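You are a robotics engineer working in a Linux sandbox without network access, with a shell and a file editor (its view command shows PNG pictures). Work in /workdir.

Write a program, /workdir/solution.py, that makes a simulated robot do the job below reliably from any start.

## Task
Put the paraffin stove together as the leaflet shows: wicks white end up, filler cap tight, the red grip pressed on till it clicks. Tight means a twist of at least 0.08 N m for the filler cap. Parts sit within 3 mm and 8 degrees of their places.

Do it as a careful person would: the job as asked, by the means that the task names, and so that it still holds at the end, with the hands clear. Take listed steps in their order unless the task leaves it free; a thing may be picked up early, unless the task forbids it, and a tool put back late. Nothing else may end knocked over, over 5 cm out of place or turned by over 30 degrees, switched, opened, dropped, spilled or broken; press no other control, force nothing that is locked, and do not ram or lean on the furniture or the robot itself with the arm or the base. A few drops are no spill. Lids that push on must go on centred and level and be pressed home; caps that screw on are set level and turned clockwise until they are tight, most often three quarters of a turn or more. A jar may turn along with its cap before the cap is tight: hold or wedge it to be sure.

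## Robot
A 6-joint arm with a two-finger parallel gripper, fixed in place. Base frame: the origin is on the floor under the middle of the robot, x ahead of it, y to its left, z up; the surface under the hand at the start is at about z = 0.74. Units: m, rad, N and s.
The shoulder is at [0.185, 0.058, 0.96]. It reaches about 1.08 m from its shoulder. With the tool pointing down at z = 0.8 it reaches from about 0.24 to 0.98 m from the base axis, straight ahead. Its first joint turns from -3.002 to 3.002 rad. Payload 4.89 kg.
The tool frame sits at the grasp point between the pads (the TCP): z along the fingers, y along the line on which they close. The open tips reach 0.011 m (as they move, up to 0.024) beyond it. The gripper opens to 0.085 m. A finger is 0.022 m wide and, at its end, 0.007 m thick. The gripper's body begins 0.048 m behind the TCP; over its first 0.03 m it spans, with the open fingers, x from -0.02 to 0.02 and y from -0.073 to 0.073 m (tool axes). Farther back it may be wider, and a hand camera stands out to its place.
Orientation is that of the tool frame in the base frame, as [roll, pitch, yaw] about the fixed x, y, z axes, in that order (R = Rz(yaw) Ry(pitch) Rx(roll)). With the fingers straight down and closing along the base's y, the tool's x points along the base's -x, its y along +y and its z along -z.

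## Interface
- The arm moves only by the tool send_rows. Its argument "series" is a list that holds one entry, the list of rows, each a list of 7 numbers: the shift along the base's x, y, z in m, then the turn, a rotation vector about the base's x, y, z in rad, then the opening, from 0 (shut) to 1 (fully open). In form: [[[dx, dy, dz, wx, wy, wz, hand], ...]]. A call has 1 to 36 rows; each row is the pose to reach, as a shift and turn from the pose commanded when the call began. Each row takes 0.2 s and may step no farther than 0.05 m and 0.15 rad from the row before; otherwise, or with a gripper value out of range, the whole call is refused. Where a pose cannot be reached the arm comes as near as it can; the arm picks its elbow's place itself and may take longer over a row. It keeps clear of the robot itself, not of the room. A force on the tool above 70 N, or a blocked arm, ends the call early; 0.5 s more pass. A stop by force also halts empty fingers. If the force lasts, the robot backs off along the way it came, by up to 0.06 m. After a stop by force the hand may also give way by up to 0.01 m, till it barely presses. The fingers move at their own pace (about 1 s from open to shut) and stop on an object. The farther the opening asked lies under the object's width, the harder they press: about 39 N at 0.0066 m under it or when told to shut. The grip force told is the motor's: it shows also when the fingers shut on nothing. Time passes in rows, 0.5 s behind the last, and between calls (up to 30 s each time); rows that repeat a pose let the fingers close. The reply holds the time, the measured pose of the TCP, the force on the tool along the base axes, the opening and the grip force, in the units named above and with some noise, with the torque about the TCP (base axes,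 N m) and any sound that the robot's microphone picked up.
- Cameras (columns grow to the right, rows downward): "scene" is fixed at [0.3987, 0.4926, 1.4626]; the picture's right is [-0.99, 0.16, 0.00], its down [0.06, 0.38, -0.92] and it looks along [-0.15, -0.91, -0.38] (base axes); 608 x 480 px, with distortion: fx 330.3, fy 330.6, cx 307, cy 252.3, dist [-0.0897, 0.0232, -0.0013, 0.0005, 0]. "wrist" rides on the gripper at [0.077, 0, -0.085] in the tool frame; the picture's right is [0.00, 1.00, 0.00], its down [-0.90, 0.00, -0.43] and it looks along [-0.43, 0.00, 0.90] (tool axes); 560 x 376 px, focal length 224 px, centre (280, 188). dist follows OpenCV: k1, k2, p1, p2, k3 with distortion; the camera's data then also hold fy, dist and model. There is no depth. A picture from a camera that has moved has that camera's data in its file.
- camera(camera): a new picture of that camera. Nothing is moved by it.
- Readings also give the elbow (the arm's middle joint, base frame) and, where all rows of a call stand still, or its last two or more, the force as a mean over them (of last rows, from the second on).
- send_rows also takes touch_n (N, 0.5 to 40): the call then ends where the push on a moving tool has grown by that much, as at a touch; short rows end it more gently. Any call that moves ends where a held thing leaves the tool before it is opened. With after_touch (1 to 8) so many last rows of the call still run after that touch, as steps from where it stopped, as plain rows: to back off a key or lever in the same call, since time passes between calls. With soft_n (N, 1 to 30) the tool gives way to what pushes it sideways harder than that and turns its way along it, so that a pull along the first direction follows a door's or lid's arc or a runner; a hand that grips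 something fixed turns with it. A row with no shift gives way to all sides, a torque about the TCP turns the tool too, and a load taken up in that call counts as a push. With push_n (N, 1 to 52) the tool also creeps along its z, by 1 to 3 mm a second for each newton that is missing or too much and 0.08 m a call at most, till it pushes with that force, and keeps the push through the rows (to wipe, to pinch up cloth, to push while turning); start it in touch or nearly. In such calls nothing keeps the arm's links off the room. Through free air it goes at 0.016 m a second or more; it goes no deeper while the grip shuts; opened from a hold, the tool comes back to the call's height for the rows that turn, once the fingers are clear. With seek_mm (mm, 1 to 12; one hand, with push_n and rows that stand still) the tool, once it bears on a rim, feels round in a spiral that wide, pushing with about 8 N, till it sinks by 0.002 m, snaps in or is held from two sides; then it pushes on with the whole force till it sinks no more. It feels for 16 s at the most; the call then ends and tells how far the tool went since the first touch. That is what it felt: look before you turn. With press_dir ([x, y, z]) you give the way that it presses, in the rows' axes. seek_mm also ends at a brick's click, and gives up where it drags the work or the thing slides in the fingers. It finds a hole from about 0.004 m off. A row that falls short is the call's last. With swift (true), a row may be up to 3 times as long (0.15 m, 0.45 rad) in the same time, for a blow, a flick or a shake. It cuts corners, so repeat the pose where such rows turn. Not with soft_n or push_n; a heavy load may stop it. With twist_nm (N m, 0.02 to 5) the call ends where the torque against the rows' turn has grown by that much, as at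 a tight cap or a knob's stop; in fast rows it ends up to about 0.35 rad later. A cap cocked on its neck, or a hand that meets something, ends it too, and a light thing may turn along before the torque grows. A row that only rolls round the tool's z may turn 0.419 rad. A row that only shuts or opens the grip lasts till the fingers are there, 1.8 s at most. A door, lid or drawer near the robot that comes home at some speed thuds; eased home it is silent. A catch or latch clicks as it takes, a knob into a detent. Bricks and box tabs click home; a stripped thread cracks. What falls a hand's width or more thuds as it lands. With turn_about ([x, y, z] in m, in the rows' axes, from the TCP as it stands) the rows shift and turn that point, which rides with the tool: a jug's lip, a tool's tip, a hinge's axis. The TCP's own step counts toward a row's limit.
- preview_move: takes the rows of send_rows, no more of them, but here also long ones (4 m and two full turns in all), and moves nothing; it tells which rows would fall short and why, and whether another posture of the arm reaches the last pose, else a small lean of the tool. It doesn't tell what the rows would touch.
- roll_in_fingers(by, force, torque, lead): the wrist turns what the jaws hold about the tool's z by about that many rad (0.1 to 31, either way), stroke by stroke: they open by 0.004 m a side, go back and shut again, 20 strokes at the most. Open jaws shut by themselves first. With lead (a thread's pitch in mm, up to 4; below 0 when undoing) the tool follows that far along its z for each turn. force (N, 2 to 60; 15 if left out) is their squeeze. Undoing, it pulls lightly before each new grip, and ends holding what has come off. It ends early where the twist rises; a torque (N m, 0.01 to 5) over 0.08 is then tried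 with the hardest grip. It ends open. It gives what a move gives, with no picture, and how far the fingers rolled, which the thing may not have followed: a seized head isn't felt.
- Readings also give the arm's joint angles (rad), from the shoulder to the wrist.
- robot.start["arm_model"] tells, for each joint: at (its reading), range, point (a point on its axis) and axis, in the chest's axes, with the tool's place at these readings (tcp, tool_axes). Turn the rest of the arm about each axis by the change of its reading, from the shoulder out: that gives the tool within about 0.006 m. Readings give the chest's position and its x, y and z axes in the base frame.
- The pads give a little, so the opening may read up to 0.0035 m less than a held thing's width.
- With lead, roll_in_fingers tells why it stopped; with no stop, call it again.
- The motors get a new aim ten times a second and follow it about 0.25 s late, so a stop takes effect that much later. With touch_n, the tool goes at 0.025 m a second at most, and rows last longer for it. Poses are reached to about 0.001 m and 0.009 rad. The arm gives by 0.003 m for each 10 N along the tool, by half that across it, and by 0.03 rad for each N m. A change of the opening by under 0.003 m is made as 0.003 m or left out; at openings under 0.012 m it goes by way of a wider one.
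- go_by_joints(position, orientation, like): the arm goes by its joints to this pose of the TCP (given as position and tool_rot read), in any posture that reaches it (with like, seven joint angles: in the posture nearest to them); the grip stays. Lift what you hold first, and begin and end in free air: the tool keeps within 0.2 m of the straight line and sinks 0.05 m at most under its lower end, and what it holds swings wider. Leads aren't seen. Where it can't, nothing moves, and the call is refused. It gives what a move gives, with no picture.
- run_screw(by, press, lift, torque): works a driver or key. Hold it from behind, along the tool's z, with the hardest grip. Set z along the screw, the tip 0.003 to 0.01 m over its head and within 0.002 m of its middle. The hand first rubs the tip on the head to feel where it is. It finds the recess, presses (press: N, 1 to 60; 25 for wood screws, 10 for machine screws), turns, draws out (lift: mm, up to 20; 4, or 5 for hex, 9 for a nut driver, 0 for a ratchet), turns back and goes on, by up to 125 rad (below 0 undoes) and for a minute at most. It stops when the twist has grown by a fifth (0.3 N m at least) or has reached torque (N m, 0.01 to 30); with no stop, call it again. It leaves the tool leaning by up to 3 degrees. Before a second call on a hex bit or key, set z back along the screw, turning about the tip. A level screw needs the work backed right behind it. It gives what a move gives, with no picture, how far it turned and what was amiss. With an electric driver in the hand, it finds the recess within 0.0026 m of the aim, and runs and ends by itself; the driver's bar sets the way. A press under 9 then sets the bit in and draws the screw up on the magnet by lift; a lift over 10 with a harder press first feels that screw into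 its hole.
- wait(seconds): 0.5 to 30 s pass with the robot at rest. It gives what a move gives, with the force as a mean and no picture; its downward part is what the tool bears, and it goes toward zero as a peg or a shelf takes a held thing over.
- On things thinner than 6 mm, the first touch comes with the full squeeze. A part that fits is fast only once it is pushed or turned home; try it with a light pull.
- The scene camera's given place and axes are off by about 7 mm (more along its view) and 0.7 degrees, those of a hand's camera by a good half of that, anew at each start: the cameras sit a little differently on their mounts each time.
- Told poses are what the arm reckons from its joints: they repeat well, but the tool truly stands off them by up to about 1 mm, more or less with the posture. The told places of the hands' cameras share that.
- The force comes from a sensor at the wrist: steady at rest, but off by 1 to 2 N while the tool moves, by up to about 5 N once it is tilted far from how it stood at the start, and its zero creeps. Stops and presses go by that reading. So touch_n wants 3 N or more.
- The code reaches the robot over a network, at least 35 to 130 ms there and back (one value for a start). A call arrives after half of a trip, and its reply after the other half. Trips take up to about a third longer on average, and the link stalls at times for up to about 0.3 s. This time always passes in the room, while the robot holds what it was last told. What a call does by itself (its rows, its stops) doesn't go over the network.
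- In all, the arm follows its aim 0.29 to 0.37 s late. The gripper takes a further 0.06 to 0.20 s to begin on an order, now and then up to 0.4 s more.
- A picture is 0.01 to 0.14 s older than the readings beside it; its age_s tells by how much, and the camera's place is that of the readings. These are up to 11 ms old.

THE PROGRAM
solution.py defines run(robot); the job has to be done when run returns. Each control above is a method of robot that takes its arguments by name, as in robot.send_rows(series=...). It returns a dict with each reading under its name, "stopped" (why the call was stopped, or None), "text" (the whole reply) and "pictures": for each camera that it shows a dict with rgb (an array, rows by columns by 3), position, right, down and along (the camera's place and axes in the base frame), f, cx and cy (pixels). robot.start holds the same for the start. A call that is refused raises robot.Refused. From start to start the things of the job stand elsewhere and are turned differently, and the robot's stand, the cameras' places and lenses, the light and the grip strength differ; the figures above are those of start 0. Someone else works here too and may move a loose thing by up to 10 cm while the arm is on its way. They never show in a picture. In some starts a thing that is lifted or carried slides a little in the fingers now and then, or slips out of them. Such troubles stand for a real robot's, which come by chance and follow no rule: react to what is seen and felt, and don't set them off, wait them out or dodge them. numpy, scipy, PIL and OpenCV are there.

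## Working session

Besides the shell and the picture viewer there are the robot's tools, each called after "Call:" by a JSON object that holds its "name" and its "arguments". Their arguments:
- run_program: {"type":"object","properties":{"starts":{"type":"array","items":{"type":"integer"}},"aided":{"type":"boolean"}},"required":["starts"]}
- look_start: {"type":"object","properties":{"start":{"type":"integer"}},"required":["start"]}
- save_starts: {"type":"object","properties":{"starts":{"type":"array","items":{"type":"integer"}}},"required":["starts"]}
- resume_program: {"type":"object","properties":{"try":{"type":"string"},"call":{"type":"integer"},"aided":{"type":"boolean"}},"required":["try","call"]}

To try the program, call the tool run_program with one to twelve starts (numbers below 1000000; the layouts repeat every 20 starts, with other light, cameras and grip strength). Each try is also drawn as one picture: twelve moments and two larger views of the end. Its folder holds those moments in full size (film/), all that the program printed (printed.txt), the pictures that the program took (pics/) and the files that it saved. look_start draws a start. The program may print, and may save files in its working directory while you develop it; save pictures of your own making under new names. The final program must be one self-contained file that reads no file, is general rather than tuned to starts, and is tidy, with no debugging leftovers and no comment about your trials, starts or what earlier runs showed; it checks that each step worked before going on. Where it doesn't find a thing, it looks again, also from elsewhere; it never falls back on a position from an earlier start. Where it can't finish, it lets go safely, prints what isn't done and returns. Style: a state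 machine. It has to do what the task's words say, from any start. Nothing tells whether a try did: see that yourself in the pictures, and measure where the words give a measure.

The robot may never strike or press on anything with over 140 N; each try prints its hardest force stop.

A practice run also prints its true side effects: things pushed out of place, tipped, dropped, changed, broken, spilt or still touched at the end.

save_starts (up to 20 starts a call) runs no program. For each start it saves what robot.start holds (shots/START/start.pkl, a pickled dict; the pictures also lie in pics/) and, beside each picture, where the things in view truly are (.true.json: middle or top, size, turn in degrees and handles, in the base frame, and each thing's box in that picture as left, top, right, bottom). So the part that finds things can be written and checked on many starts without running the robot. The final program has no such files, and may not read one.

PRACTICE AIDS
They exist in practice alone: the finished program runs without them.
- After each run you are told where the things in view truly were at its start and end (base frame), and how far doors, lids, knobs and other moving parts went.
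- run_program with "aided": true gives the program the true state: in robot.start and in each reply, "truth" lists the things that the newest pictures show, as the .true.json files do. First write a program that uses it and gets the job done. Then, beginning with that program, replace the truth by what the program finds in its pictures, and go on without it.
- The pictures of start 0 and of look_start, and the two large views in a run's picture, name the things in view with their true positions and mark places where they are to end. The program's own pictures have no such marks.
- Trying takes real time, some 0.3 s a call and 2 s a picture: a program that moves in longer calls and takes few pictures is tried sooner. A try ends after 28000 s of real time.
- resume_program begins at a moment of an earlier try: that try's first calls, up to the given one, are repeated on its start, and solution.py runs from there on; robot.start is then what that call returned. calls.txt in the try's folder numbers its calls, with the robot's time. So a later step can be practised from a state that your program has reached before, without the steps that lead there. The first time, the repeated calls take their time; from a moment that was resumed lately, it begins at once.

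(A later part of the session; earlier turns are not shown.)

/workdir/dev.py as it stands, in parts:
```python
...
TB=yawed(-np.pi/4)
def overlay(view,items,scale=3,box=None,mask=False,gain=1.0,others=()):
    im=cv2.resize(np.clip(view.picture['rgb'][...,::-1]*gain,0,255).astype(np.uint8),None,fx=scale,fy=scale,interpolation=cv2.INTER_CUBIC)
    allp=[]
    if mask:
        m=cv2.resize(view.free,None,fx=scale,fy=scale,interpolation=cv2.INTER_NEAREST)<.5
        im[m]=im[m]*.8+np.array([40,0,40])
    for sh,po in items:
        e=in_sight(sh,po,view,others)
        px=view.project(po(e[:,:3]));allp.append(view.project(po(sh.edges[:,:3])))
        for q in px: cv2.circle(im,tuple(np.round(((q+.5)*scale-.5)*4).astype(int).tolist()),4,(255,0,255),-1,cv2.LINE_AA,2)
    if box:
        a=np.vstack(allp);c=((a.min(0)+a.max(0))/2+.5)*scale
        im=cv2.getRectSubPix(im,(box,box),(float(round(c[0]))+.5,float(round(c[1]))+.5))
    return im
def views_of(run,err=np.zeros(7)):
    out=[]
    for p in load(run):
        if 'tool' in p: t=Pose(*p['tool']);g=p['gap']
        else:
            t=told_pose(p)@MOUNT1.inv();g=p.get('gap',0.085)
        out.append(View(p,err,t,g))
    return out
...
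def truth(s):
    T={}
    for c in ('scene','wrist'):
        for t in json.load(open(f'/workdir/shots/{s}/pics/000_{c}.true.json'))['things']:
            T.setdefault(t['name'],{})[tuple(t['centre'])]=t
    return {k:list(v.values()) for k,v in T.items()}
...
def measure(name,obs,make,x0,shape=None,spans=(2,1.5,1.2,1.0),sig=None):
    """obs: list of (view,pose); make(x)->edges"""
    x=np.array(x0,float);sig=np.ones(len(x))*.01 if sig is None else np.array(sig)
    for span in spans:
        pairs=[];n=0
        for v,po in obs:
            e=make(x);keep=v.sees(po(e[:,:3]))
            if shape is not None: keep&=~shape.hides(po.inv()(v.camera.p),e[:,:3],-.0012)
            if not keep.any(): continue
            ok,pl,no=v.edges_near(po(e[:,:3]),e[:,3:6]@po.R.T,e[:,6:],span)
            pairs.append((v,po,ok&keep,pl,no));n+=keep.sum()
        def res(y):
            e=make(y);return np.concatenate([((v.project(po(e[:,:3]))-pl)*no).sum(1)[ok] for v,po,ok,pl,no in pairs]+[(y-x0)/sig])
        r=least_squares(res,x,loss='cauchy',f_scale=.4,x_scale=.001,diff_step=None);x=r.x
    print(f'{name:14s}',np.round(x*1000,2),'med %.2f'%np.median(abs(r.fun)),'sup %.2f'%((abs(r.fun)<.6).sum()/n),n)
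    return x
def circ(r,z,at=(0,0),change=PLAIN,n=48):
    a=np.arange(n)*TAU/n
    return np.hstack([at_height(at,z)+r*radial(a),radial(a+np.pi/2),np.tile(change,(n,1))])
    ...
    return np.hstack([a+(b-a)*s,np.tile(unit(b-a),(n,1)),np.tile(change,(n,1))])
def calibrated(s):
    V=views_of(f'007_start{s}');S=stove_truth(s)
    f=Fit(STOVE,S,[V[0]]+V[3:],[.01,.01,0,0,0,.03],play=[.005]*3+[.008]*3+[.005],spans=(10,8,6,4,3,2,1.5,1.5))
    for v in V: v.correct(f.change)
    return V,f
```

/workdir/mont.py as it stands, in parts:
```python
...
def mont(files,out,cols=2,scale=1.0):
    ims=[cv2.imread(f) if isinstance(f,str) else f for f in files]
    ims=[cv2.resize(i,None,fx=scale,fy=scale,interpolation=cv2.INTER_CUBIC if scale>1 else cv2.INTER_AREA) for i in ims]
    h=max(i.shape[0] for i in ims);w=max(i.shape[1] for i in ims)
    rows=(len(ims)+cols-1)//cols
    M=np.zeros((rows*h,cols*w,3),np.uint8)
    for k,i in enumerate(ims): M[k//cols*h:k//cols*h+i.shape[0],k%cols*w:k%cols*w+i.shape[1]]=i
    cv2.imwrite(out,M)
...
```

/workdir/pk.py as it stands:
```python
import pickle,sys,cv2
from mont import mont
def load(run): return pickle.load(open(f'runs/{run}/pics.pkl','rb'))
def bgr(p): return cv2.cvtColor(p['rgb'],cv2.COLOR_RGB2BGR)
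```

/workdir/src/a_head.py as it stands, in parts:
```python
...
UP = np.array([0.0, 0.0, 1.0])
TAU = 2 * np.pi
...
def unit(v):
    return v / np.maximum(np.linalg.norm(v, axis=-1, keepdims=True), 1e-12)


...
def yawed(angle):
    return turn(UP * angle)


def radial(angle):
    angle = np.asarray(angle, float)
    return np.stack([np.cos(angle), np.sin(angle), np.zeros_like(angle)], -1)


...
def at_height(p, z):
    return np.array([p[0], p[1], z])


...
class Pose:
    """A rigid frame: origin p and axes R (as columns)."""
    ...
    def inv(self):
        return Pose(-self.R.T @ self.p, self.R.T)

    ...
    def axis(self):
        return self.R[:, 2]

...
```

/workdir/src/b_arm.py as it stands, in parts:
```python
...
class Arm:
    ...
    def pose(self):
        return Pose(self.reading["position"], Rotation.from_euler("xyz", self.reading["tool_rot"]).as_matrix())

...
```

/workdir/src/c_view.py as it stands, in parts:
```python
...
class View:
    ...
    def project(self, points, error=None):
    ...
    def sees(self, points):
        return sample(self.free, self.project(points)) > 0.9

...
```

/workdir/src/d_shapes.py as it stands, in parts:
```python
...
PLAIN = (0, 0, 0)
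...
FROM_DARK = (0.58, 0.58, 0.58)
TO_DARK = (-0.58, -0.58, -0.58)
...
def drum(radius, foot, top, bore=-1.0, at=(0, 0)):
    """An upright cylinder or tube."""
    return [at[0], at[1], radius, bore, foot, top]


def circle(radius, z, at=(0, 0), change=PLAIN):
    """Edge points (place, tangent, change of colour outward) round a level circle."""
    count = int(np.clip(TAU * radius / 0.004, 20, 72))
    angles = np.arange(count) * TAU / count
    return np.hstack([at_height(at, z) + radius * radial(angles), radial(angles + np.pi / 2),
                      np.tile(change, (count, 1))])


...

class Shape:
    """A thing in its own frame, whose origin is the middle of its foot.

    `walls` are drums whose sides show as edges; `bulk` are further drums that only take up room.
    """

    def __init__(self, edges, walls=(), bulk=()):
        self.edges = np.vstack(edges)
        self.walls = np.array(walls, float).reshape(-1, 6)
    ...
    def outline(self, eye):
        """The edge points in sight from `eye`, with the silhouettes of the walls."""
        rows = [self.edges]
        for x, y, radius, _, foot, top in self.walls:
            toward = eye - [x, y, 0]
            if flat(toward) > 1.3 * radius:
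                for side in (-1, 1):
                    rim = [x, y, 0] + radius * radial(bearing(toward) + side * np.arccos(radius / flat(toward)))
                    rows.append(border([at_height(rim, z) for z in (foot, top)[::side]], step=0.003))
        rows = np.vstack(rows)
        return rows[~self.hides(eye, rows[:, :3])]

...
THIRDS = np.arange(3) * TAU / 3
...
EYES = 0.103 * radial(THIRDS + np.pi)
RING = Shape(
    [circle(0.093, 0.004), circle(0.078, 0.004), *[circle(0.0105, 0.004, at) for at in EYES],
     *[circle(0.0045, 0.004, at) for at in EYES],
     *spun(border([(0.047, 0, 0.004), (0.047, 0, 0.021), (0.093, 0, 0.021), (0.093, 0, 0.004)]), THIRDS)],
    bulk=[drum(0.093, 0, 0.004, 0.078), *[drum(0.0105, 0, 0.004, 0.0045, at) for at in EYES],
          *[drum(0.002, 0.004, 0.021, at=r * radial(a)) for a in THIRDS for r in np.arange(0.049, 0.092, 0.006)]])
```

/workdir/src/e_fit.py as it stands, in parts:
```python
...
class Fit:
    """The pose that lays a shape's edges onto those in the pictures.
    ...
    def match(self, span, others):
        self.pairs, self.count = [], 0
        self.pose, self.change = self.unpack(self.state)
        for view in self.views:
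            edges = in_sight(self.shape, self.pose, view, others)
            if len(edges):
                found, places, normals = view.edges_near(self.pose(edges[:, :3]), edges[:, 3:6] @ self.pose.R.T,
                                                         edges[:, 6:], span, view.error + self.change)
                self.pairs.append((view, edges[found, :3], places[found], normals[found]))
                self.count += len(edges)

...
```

View /workdir/v/a.png

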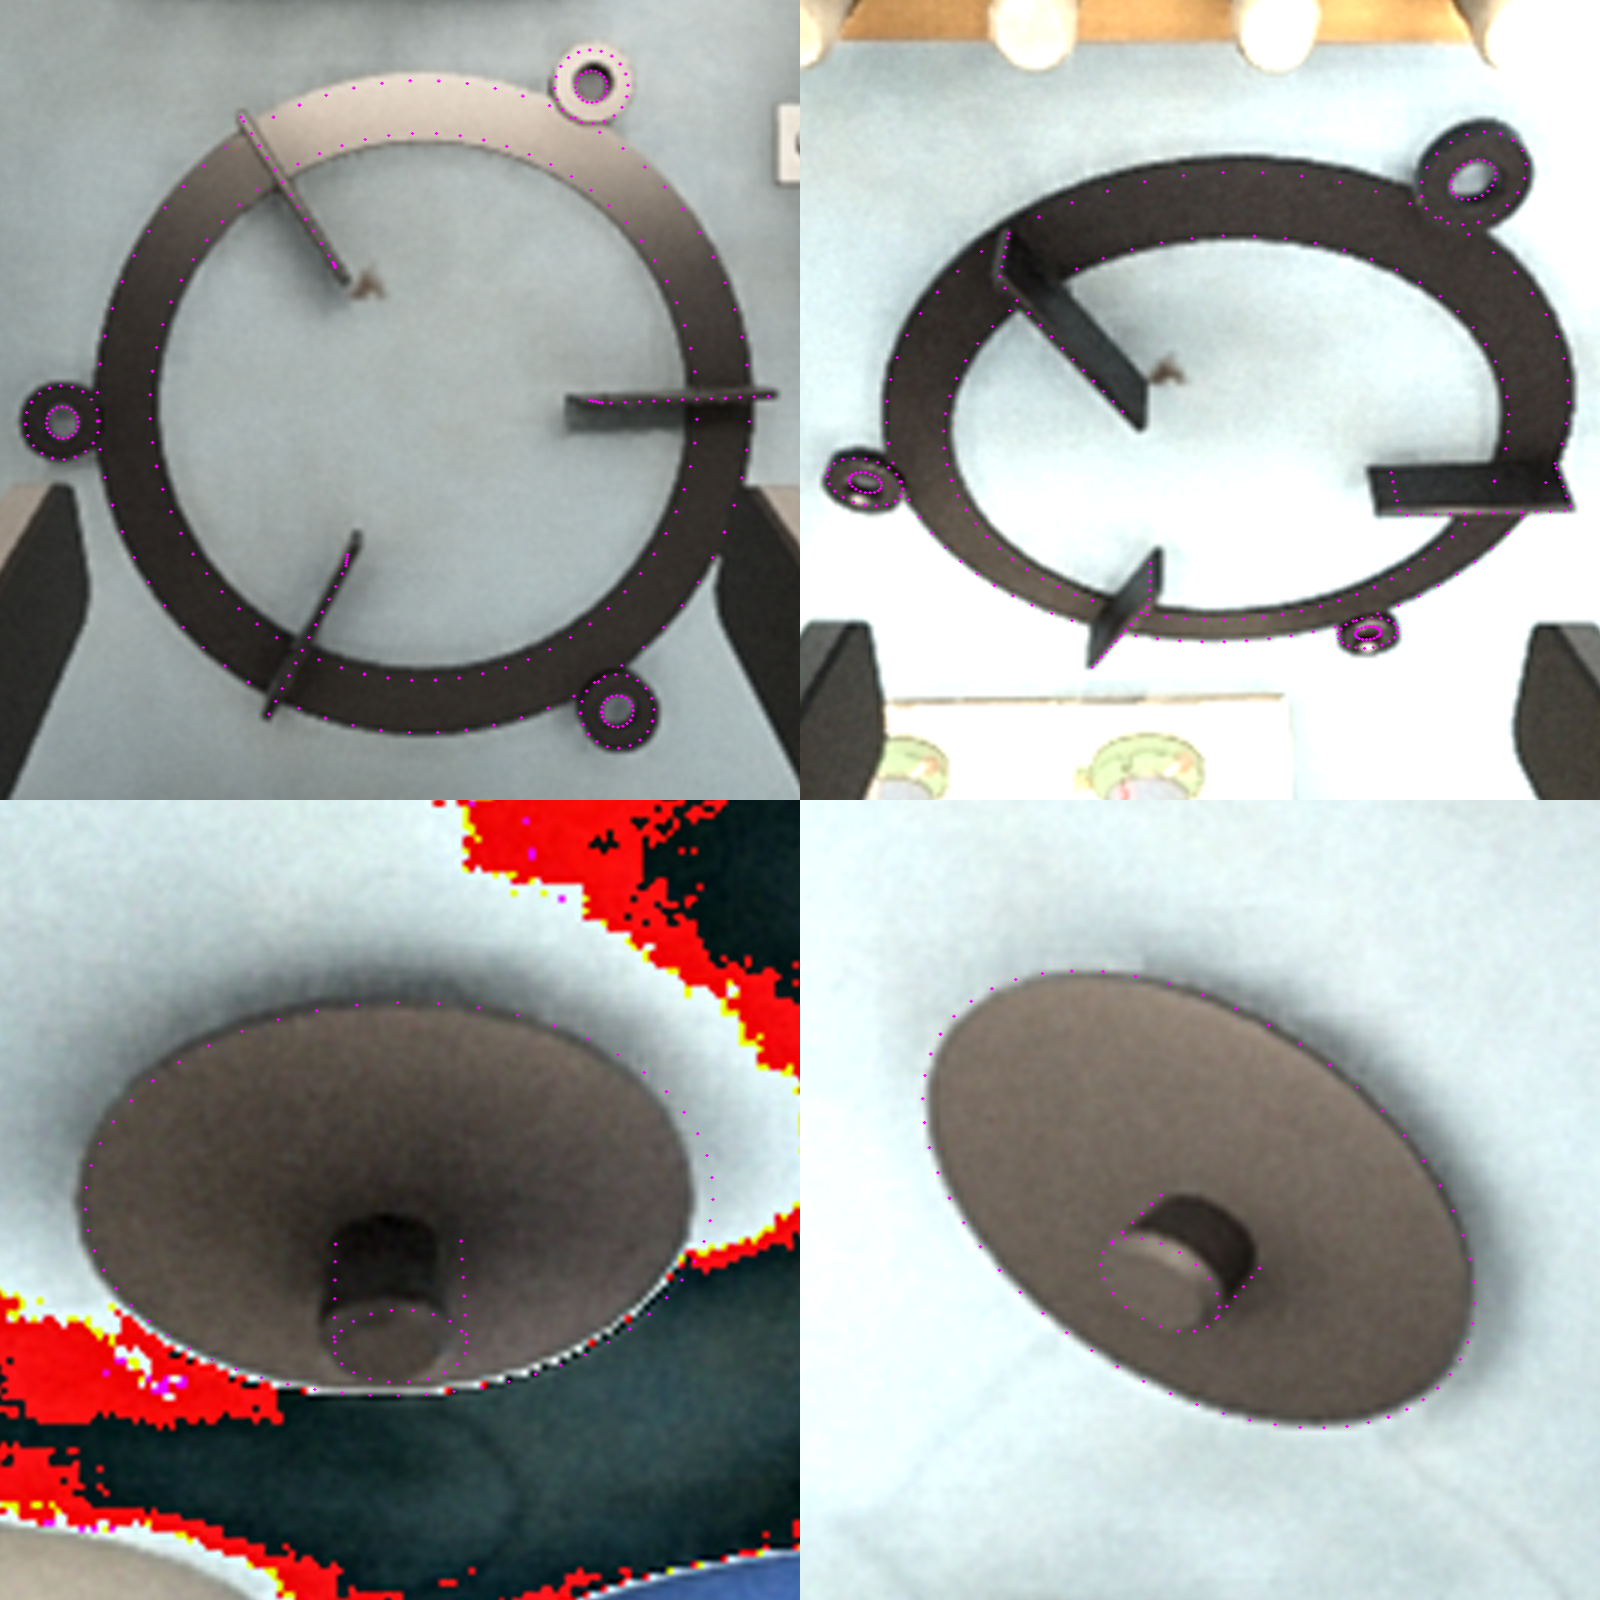

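```bash
cd /workdir; python3 - <<'EOF'
s=open('src/d_shapes.py').read()
a=s.index('def circle(');b=s.index('class Shape')
s=s[:a]+'''def edge_rows(points, tangents, change, facing):
    """Edge points as rows: place, tangent, the way that has to face the eye, change of colour outward."""
    return np.hstack([points, tangents, facing * np.cross(tangents, UP), np.tile(change, (len(points), 1))])


def circle(radius, z, at=(0, 0), change=PLAIN, facing=0):
    count = int(np.clip(TAU * radius / 0.004, 20, 72))
    angles = np.arange(count) * TAU / count
    return edge_rows(at_height(at, z) + radius * radial(angles), radial(angles + np.pi / 2), change, facing)


def border(corners, change=PLAIN, facing=0, step=0.004):
    """Edge points along a run of straight lines, which goes anticlockwise round its inside."""
    rows = []
    for a, b in zip(np.array(corners[:-1], float), np.array(corners[1:], float)):
        count = int(np.ceil(np.linalg.norm(b - a) / step))
        along = (np.arange(count)[:, None] + 0.5) / count
        rows.append(edge_rows(a + (b - a) * along, np.tile(unit(b - a), (count, 1)), change, facing))
    return np.vstack(rows)


def disc(radius, foot, top, at=(0, 0), change=PLAIN):
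    """The silhouette of a flat disc; with foot and top exchanged, that of a hole."""
    return np.vstack([circle(radius, foot, at, change, 1), circle(radius, top, at, change, -1)])


def block(x0, x1, y, foot, top, change=PLAIN):
    """The silhouette of a low block."""
    corners = [(x1, y), (x0, y), (x0, -y), (x1, -y), (x1, y)]
    return np.vstack([border([(*c, z) for c in corners], change, facing) for z, facing in ((foot, 1), (top, -1))])


def spun(edges, angle):
    """Edge points turned about the upright axis."""
    return np.hstack([edges[:, k:k + 3] @ yawed(angle).T for k in (0, 3, 6)] + [edges[:, 9:]])


'''+s[b:]
s=s.replace("rows = [self.edges]\n","rows = [self.edges[((eye - self.edges[:, :3]) * self.edges[:, 6:9]).sum(1) >= 0]]\n")
a=s.index('RING = Shape(')
s=s[:a]+'''RING = Shape(
    [disc(0.094, 0, 0.004), disc(0.075, 0.004, 0), *[disc(0.011, 0, 0.006, at) for at in EYES],
     *[disc(0.0045, 0.006, 0, at) for at in EYES],
     *[spun(block(0.041, 0.075, 0.0013, 0.004, 0.021), angle) for angle in THIRDS]],
    bulk=[drum(0.094, 0, 0.004, 0.075), *[drum(0.011, 0, 0.006, 0.0045, at) for at in EYES],
          *[drum(0.0013, 0.004, 0.021, at=r * radial(a)) for a in THIRDS for r in np.arange(0.043, 0.094, 0.005)]])
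'''
open('src/d_shapes.py','w').write(s)
s=open('src/e_fit.py').read()
s=s.replace("edges[:, 6:], span","edges[:, 9:], span");open('src/e_fit.py','w').write(s)
s=open('dev.py').read()
s=s.replace("e=make(x);keep=v.sees(po(e[:,:3]))","e=make(x);keep=v.sees(po(e[:,:3]))&(((po.inv()(v.camera.p)-e[:,:3])*e[:,6:9]).sum(1)>=0)")
s=s.replace("e[:,6:],span","e[:,9:],span").replace("*gain,0,255","*float(gain),0,255")
a=s.index('def circ(');b=s.index('def calibrated')
s=s[:a]+'''def circ(r,z,at=(0,0),change=PLAIN,n=48,facing=0):
    a=np.arange(n)*TAU/n
    return edge_rows(at_height(at,z)+r*radial(a),radial(a+np.pi/2),change,facing)
def dsc(r,z0,z1,at=(0,0),change=PLAIN,n=48): return np.vstack([circ(r,z0,at,change,n,1),circ(r,z1,at,change,n,-1)])
def seg(a,b,change=PLAIN,n=12,facing=0):
    a=np.array(a,float);b=np.array(b,float);s=(np.arange(n)+.5)[:,None]/n
    return edge_rows(a+(b-a)*s,np.tile(unit(b-a),(n,1)),change,facing)
def blk(x0,x1,y,z0,z1,change=PLAIN,n=12):
    c=[(x1,y),(x0,y),(x0,-y),(x1,-y),(x1,y)]
    return np.vstack([seg((*c[i],z),(*c[i+1],z),change,n,f) for i in range(4) for z,f in ((z0,1),(z1,-1))])
'''+s[b:]
s=s.replace("[V[0]]+V[3:],[.01,.01,0,0,0,.03],play=[.005]*3+[.008]*3+[.005]","V,[.01,.01,0,0,0,.03],play=[.005]*3+[.008]*3+[0]")
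open('dev.py','w').write(s)
EOF
cat > t5.py <<'EOF'
exec(open('dev.py').read())
CAL,ST,P=pickle.load(open('v/p1.pkl','rb'));ST=Pose(*ST);P={k:Pose(*v) for k,v in P.items()}
A=views_of('004_start1',CAL)
def own(sh,po,vs,sl=[.003,.003,0,0,0,.02]):
    return [(v,Fit(sh,po,[v],sl).pose) for v in vs]
g=Fit(RING,P['ring'],[A[i] for i in (0,5,7,9,16,17)],[.005,.005,0,0,0,.1]);print(g.support,g.pose.p)
obs=[(A[i],g.pose) for i in (0,5,7,9,16,17,2,3)]
for s in (4,5,10,19):
    V,f=calibrated(s);c=at_height(truth(s)['pot ring'][0]['centre'],.74)
    b=max((Fit(RING,Pose(c+d,yawed(y)),[V[i] for i in (0,1)],[.01,.01,0,0,0,.1],spans=(10,7,5,3,2,1.5)) for y in np.arange(0,TAU/3,.25) for d in [np.zeros(3)]),key=lambda g:g.support)
    b=Fit(RING,b.pose,[V[i] for i in (0,1,3,6,7)],[.01,.01,0,0,0,.1]);print(s,b.support)
    obs+=[(V[i],b.pose) for i in (0,1,3,6,7)]
m=lambda *a,**k: measure(a[0],obs,*a[1:],**k)
m('outer',lambda x:dsc(*x,n=96),[.094,0,.004])
m('inner',lambda x:dsc(*x,n=96),[.075,.004,0])
m('eye',lambda x:np.vstack([dsc(x[0],x[1],x[2],t/.103*x[3],n=20) for t in EYES]),[.011,0,.006,.103])
m('eye in',lambda x:np.vstack([dsc(x[0],x[1],x[2],t/.103*x[3],n=20) for t in EYES]),[.0045,.006,0,.103],shape=RING)
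m('prong',lambda x:np.vstack([spun(blk(x[0],.07,x[1],x[2],x[3],FROM_DARK),a) for a in THIRDS]),[.041,.0013,.004,.021])
obs=[(A[i],P['flame spreader']) for i in (0,7,9,18,19,20)]
C=views_of('006_start1',CAL);obs+=[(C[i],P['flame spreader']) for i in (4,5,11,7)]
x=m('spreader',lambda x:dsc(x[0],x[1],x[2],x[3:],FROM_DARK),[.037,.006,.009,0,0],spans=(4,3,2,1.5))
print(TB.T@(P['flame spreader'].p+[x[3],x[4],0]-at_height(truth(1)['flame spreader'][0]['centre'],.74)))
m('knob',lambda y:circ(y[0],y[1],x[3:]),[.0075,.026],spans=(3,2,1.5))
for n,r,h,vs in (('small pierced sleeve',.033,.075,[A[i] for i in (0,2,5,7,9,18,19,20)]+[C[4],C[5]]),('large pierced sleeve',.061,.08,[A[18],A[20],C[7],C[18],C[11]]),('heat shield',.082,.098,[A[7],A[9],A[20],A[18],C[18],C[25]])):
    obs=[(v,P[n]) for v in vs];print(n)
    m('top far',lambda x:circ(x[0],x[1],x[2:],facing=-1),[r,h,0,0],sig=[.01,.001,.001,.001])
    m('foot',lambda x:circ(x[0],x[1],facing=1),[r,0])
    m('in near',lambda x:circ(x[0],x[1],facing=1,change=FROM_DARK),[r-.003,h],sig=[.01,.0003])
    m('in far',lambda x:circ(x[0],x[1],facing=-1,change=FROM_DARK),[r-.003,h],sig=[.01,.0003])
    m('out near',lambda x:circ(x[0],x[1],facing=1,change=TO_DARK),[r,h],sig=[.01,.0003])
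ims=[overlay(A[16],[(RING,g.pose)],4,800),overlay(A[17],[(RING,g.pose)],4,800,gain=1.3)]
def crop(v,p,k=8,n=800,g=1.3):
    c=v.project(np.array(p));im=cv2.getRectSubPix(bgr(v.picture),(n//k,n//k),tuple(map(float,c)))
    return cv2.resize(np.clip(im*g,0,255).astype(np.uint8),(n,n),interpolation=cv2.INTER_CUBIC)
W=np.mean([t['centre'] for t in truth(1)['stove wick']],0);Q=np.mean([t['centre'] for t in truth(1)['stove post']],0)
ims+=[crop(A[11],W,4),crop(A[14],Q,4)]
mont(ims,'v/a.png',2,1)
EOF
python3 t5.py
```

```text
0.7081174438687392 [ 0.6889 -0.3406  0.74  ]
4 0.7697893972403776
5 0.7730654761904762
10 0.8022840827980015
19 0.6676946800308404
outer          [94.11  0.24  3.41] med 0.20 sup 0.89 2496
inner          [76.48  3.2   0.82] med 0.20 sup 0.91 2606
eye            [ 10.74   1.14   7.13 103.12] med 0.22 sup 0.79 1496
eye in         [  4.78   5.99   2.01 103.04] med 0.22 sup 0.83 1461
prong          [40.85  1.05  3.96 20.9 ] med 0.23 sup 0.72 3992
spreader       [36.68  5.87  8.85 -0.41 -1.44] med 0.26 sup 0.75 469
[0.001 0.    0.   ]
knob           [ 7.52 23.09] med 0.45 sup 0.54 480
small pierced sleeve
top far        [33.01 74.64  0.08 -0.51] med 0.26 sup 0.79 258
foot           [32.72  0.81] med 0.22 sup 0.84 206
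in near        [29.88 74.92] med 0.23 sup 0.78 201
in far         [29.95 74.2 ] med 0.36 sup 0.71 255
out near       [33.13 74.97] med 0.29 sup 0.63 196
large pierced sleeve
top far        [60.51 80.22  0.04  0.19] med 0.19 sup 0.88 81
foot           [60.79  0.25] med 0.21 sup 0.84 83
in near        [58.04 79.71] med 0.28 sup 0.80 66
in far         [58.23 78.71] med 0.32 sup 0.69 81
out near       [60.57 78.39] med 0.29 sup 0.60 63
heat shield
top far        [82.46 96.22 -0.41 -0.2 ] med 0.22 sup 0.71 137
foot           [81.43 -0.38] med 0.21 sup 0.74 94
in near        [79.74 98.08] med 0.31 sup 0.43 89
in far         [79.56 97.58] med 0.27 sup 0.53 135
out near       [81.01 96.67] med 0.19 sup 0.43 88
```

View /workdir/v/a.png

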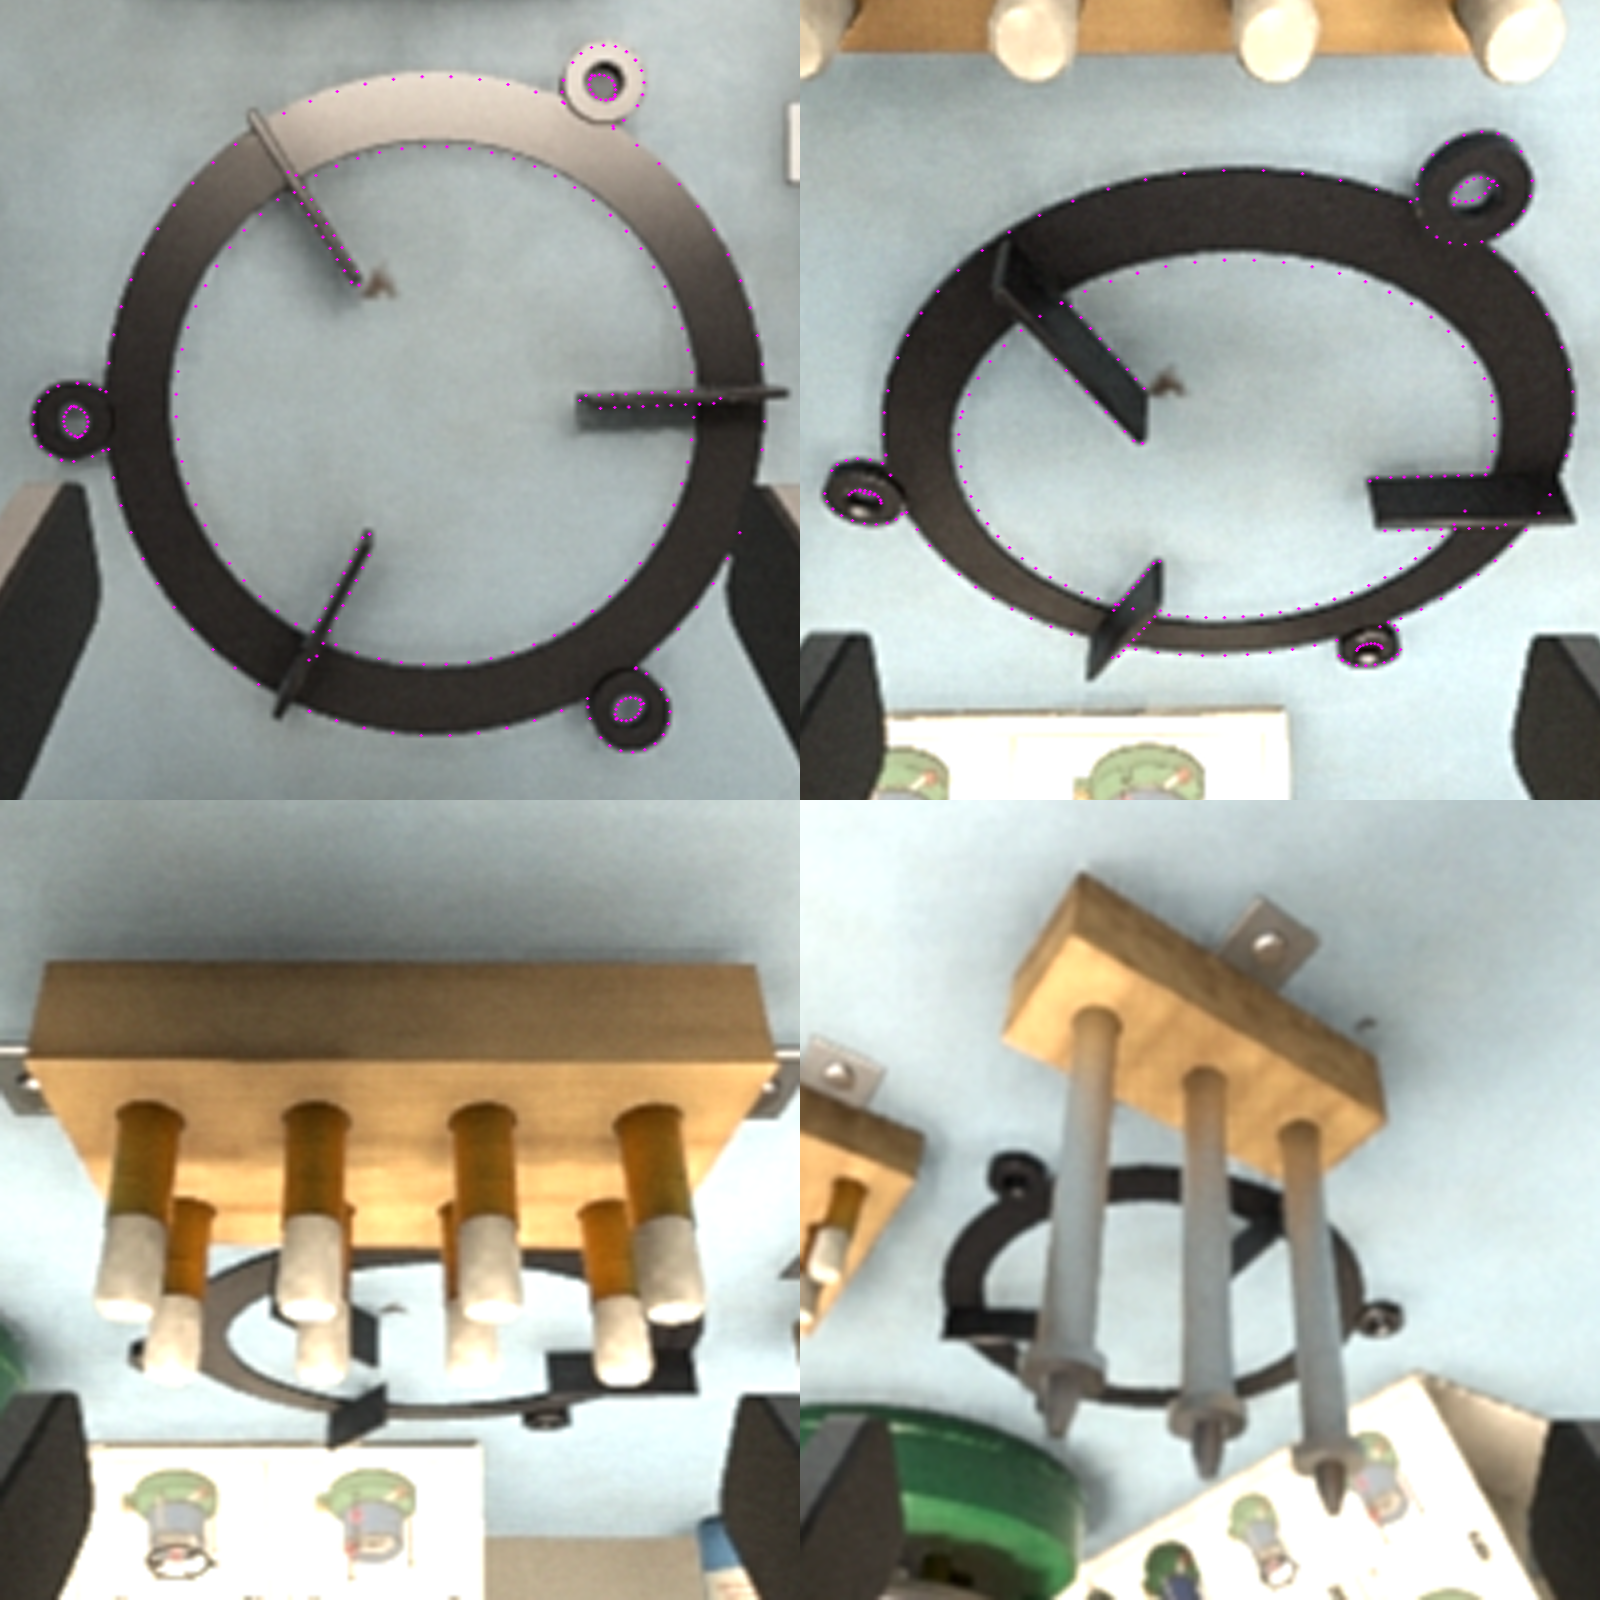

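```bash
cd /workdir; cat > t6.py <<'EOF'
exec(open('dev.py').read())
CAL,ST,P=pickle.load(open('v/p1.pkl','rb'));ST=Pose(*ST)
A=views_of('004_start1',CAL);B=views_of('005_start1',CAL);C=views_of('006_start1',CAL)
W=Pose(at_height(np.mean([t['centre'] for t in truth(1)['stove wick']],0),.74)+TB@[.002,-.0003,0],yawed(np.pi/4))
Q=Pose(at_height(np.mean([t['centre'] for t in truth(1)['stove post']],0),.74)+TB@[.002,-.0003,0],TB)
FW=(-.6,0,.8)
obs=[(v,W) for v in [A[0],A[10],A[11],A[12],A[13],A[9],B[20],B[21],B[23],C[32]]]
m=lambda *a,**k: measure(a[0],obs,*a[1:],**k)
m('wick block',lambda x:blk(x[3]-x[0],x[3]+x[0],x[1],0,x[2],FW),[.06,.032,.02,0],spans=(10,6,4,2,1.5))
H=[(a,b) for a in (-.045,-.015,.015,.045) for b in (-.017,.017)]
m('wick top',lambda x:np.vstack([circ(x[0],x[1],np.add(h,x[2:]),TO_DARK,20,-1) for h in H]),[.0055,.059,0,0],spans=(3,2,1.5))
m('wick collar',lambda x:np.vstack([circ(x[0],x[1],h,(0,0,-1),20,1) for h in H]),[.0055,.044],spans=(3,2,1.5),sig=[.0003,.01])
m('wick hole',lambda x:np.vstack([circ(x[0],x[1],h,FROM_DARK,20,1) for h in H]),[.006,.02],spans=(3,2,1.5),sig=[.001,.01])
obs=[(v,Q) for v in [A[12],A[13],A[14],A[15],A[16],A[17],A[11],C[32],C[33],C[38],C[44],C[50]]]
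m('post block',lambda x:blk(x[3]-x[0],x[3]+x[0],x[1],0,x[2],FW),[.054,.016,.025,0],spans=(10,6,4,2,1.5))
obs=obs[:9]
H=[(a,0) for a in (-.036,0,.036)]
m('collar',lambda x:np.vstack([dsc(x[0],x[1],x[2],np.add(h,x[3:]),PLAIN,20) for h in H]),[.009,.134,.137,0,0],spans=(4,3,2,1.5))
def crop(v,p,k=8,n=560,g=1.3):
    c=v.project(np.array(p));im=cv2.getRectSubPix(bgr(v.picture),(n//k,n//k),tuple(map(float,c)))
    return cv2.resize(np.clip(im*g,0,255).astype(np.uint8),(n,n),interpolation=cv2.INTER_CUBIC)
def cr2(v,c,k=8,n=560,g=1.3):
    im=cv2.getRectSubPix(bgr(v.picture),(n//k,n//k),c)
    return cv2.resize(np.clip(im*g,0,255).astype(np.uint8),(n,n),interpolation=cv2.INTER_CUBIC)
ims=[cr2(B[5],(289,222),6,g=1.6),cr2(A[10],(27,130),6),cr2(B[13],(288,222),7,g=1.8),cr2(A[19],(530,130),6),crop(A[17],Q([0,0,.135]),3),cr2(B[23],(287,200),5,g=2),cr2(C[35],(287,205),4,g=2),cr2(C[47],(287,205),4,g=2),cr2(C[14],(287,215),4,g=2)]
mont(ims,'v/a.png',3,1)
EOF
python3 t6.py
```

```text
wick block     [61.91 33.48 22.22 -0.27] med 0.36 sup 0.53 471
wick top       [ 4.34 59.31  0.1   0.03] med 0.28 sup 0.72 783
wick collar    [ 4.82 43.88] med 0.37 sup 0.53 745
wick hole      [ 6.18 22.68] med 0.23 sup 0.76 755
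post block     [54.66 20.11 30.24  0.56] med 0.31 sup 0.58 571
collar         [  8.8  134.92 140.17   0.48  -0.35] med 0.32 sup 0.58 384
```

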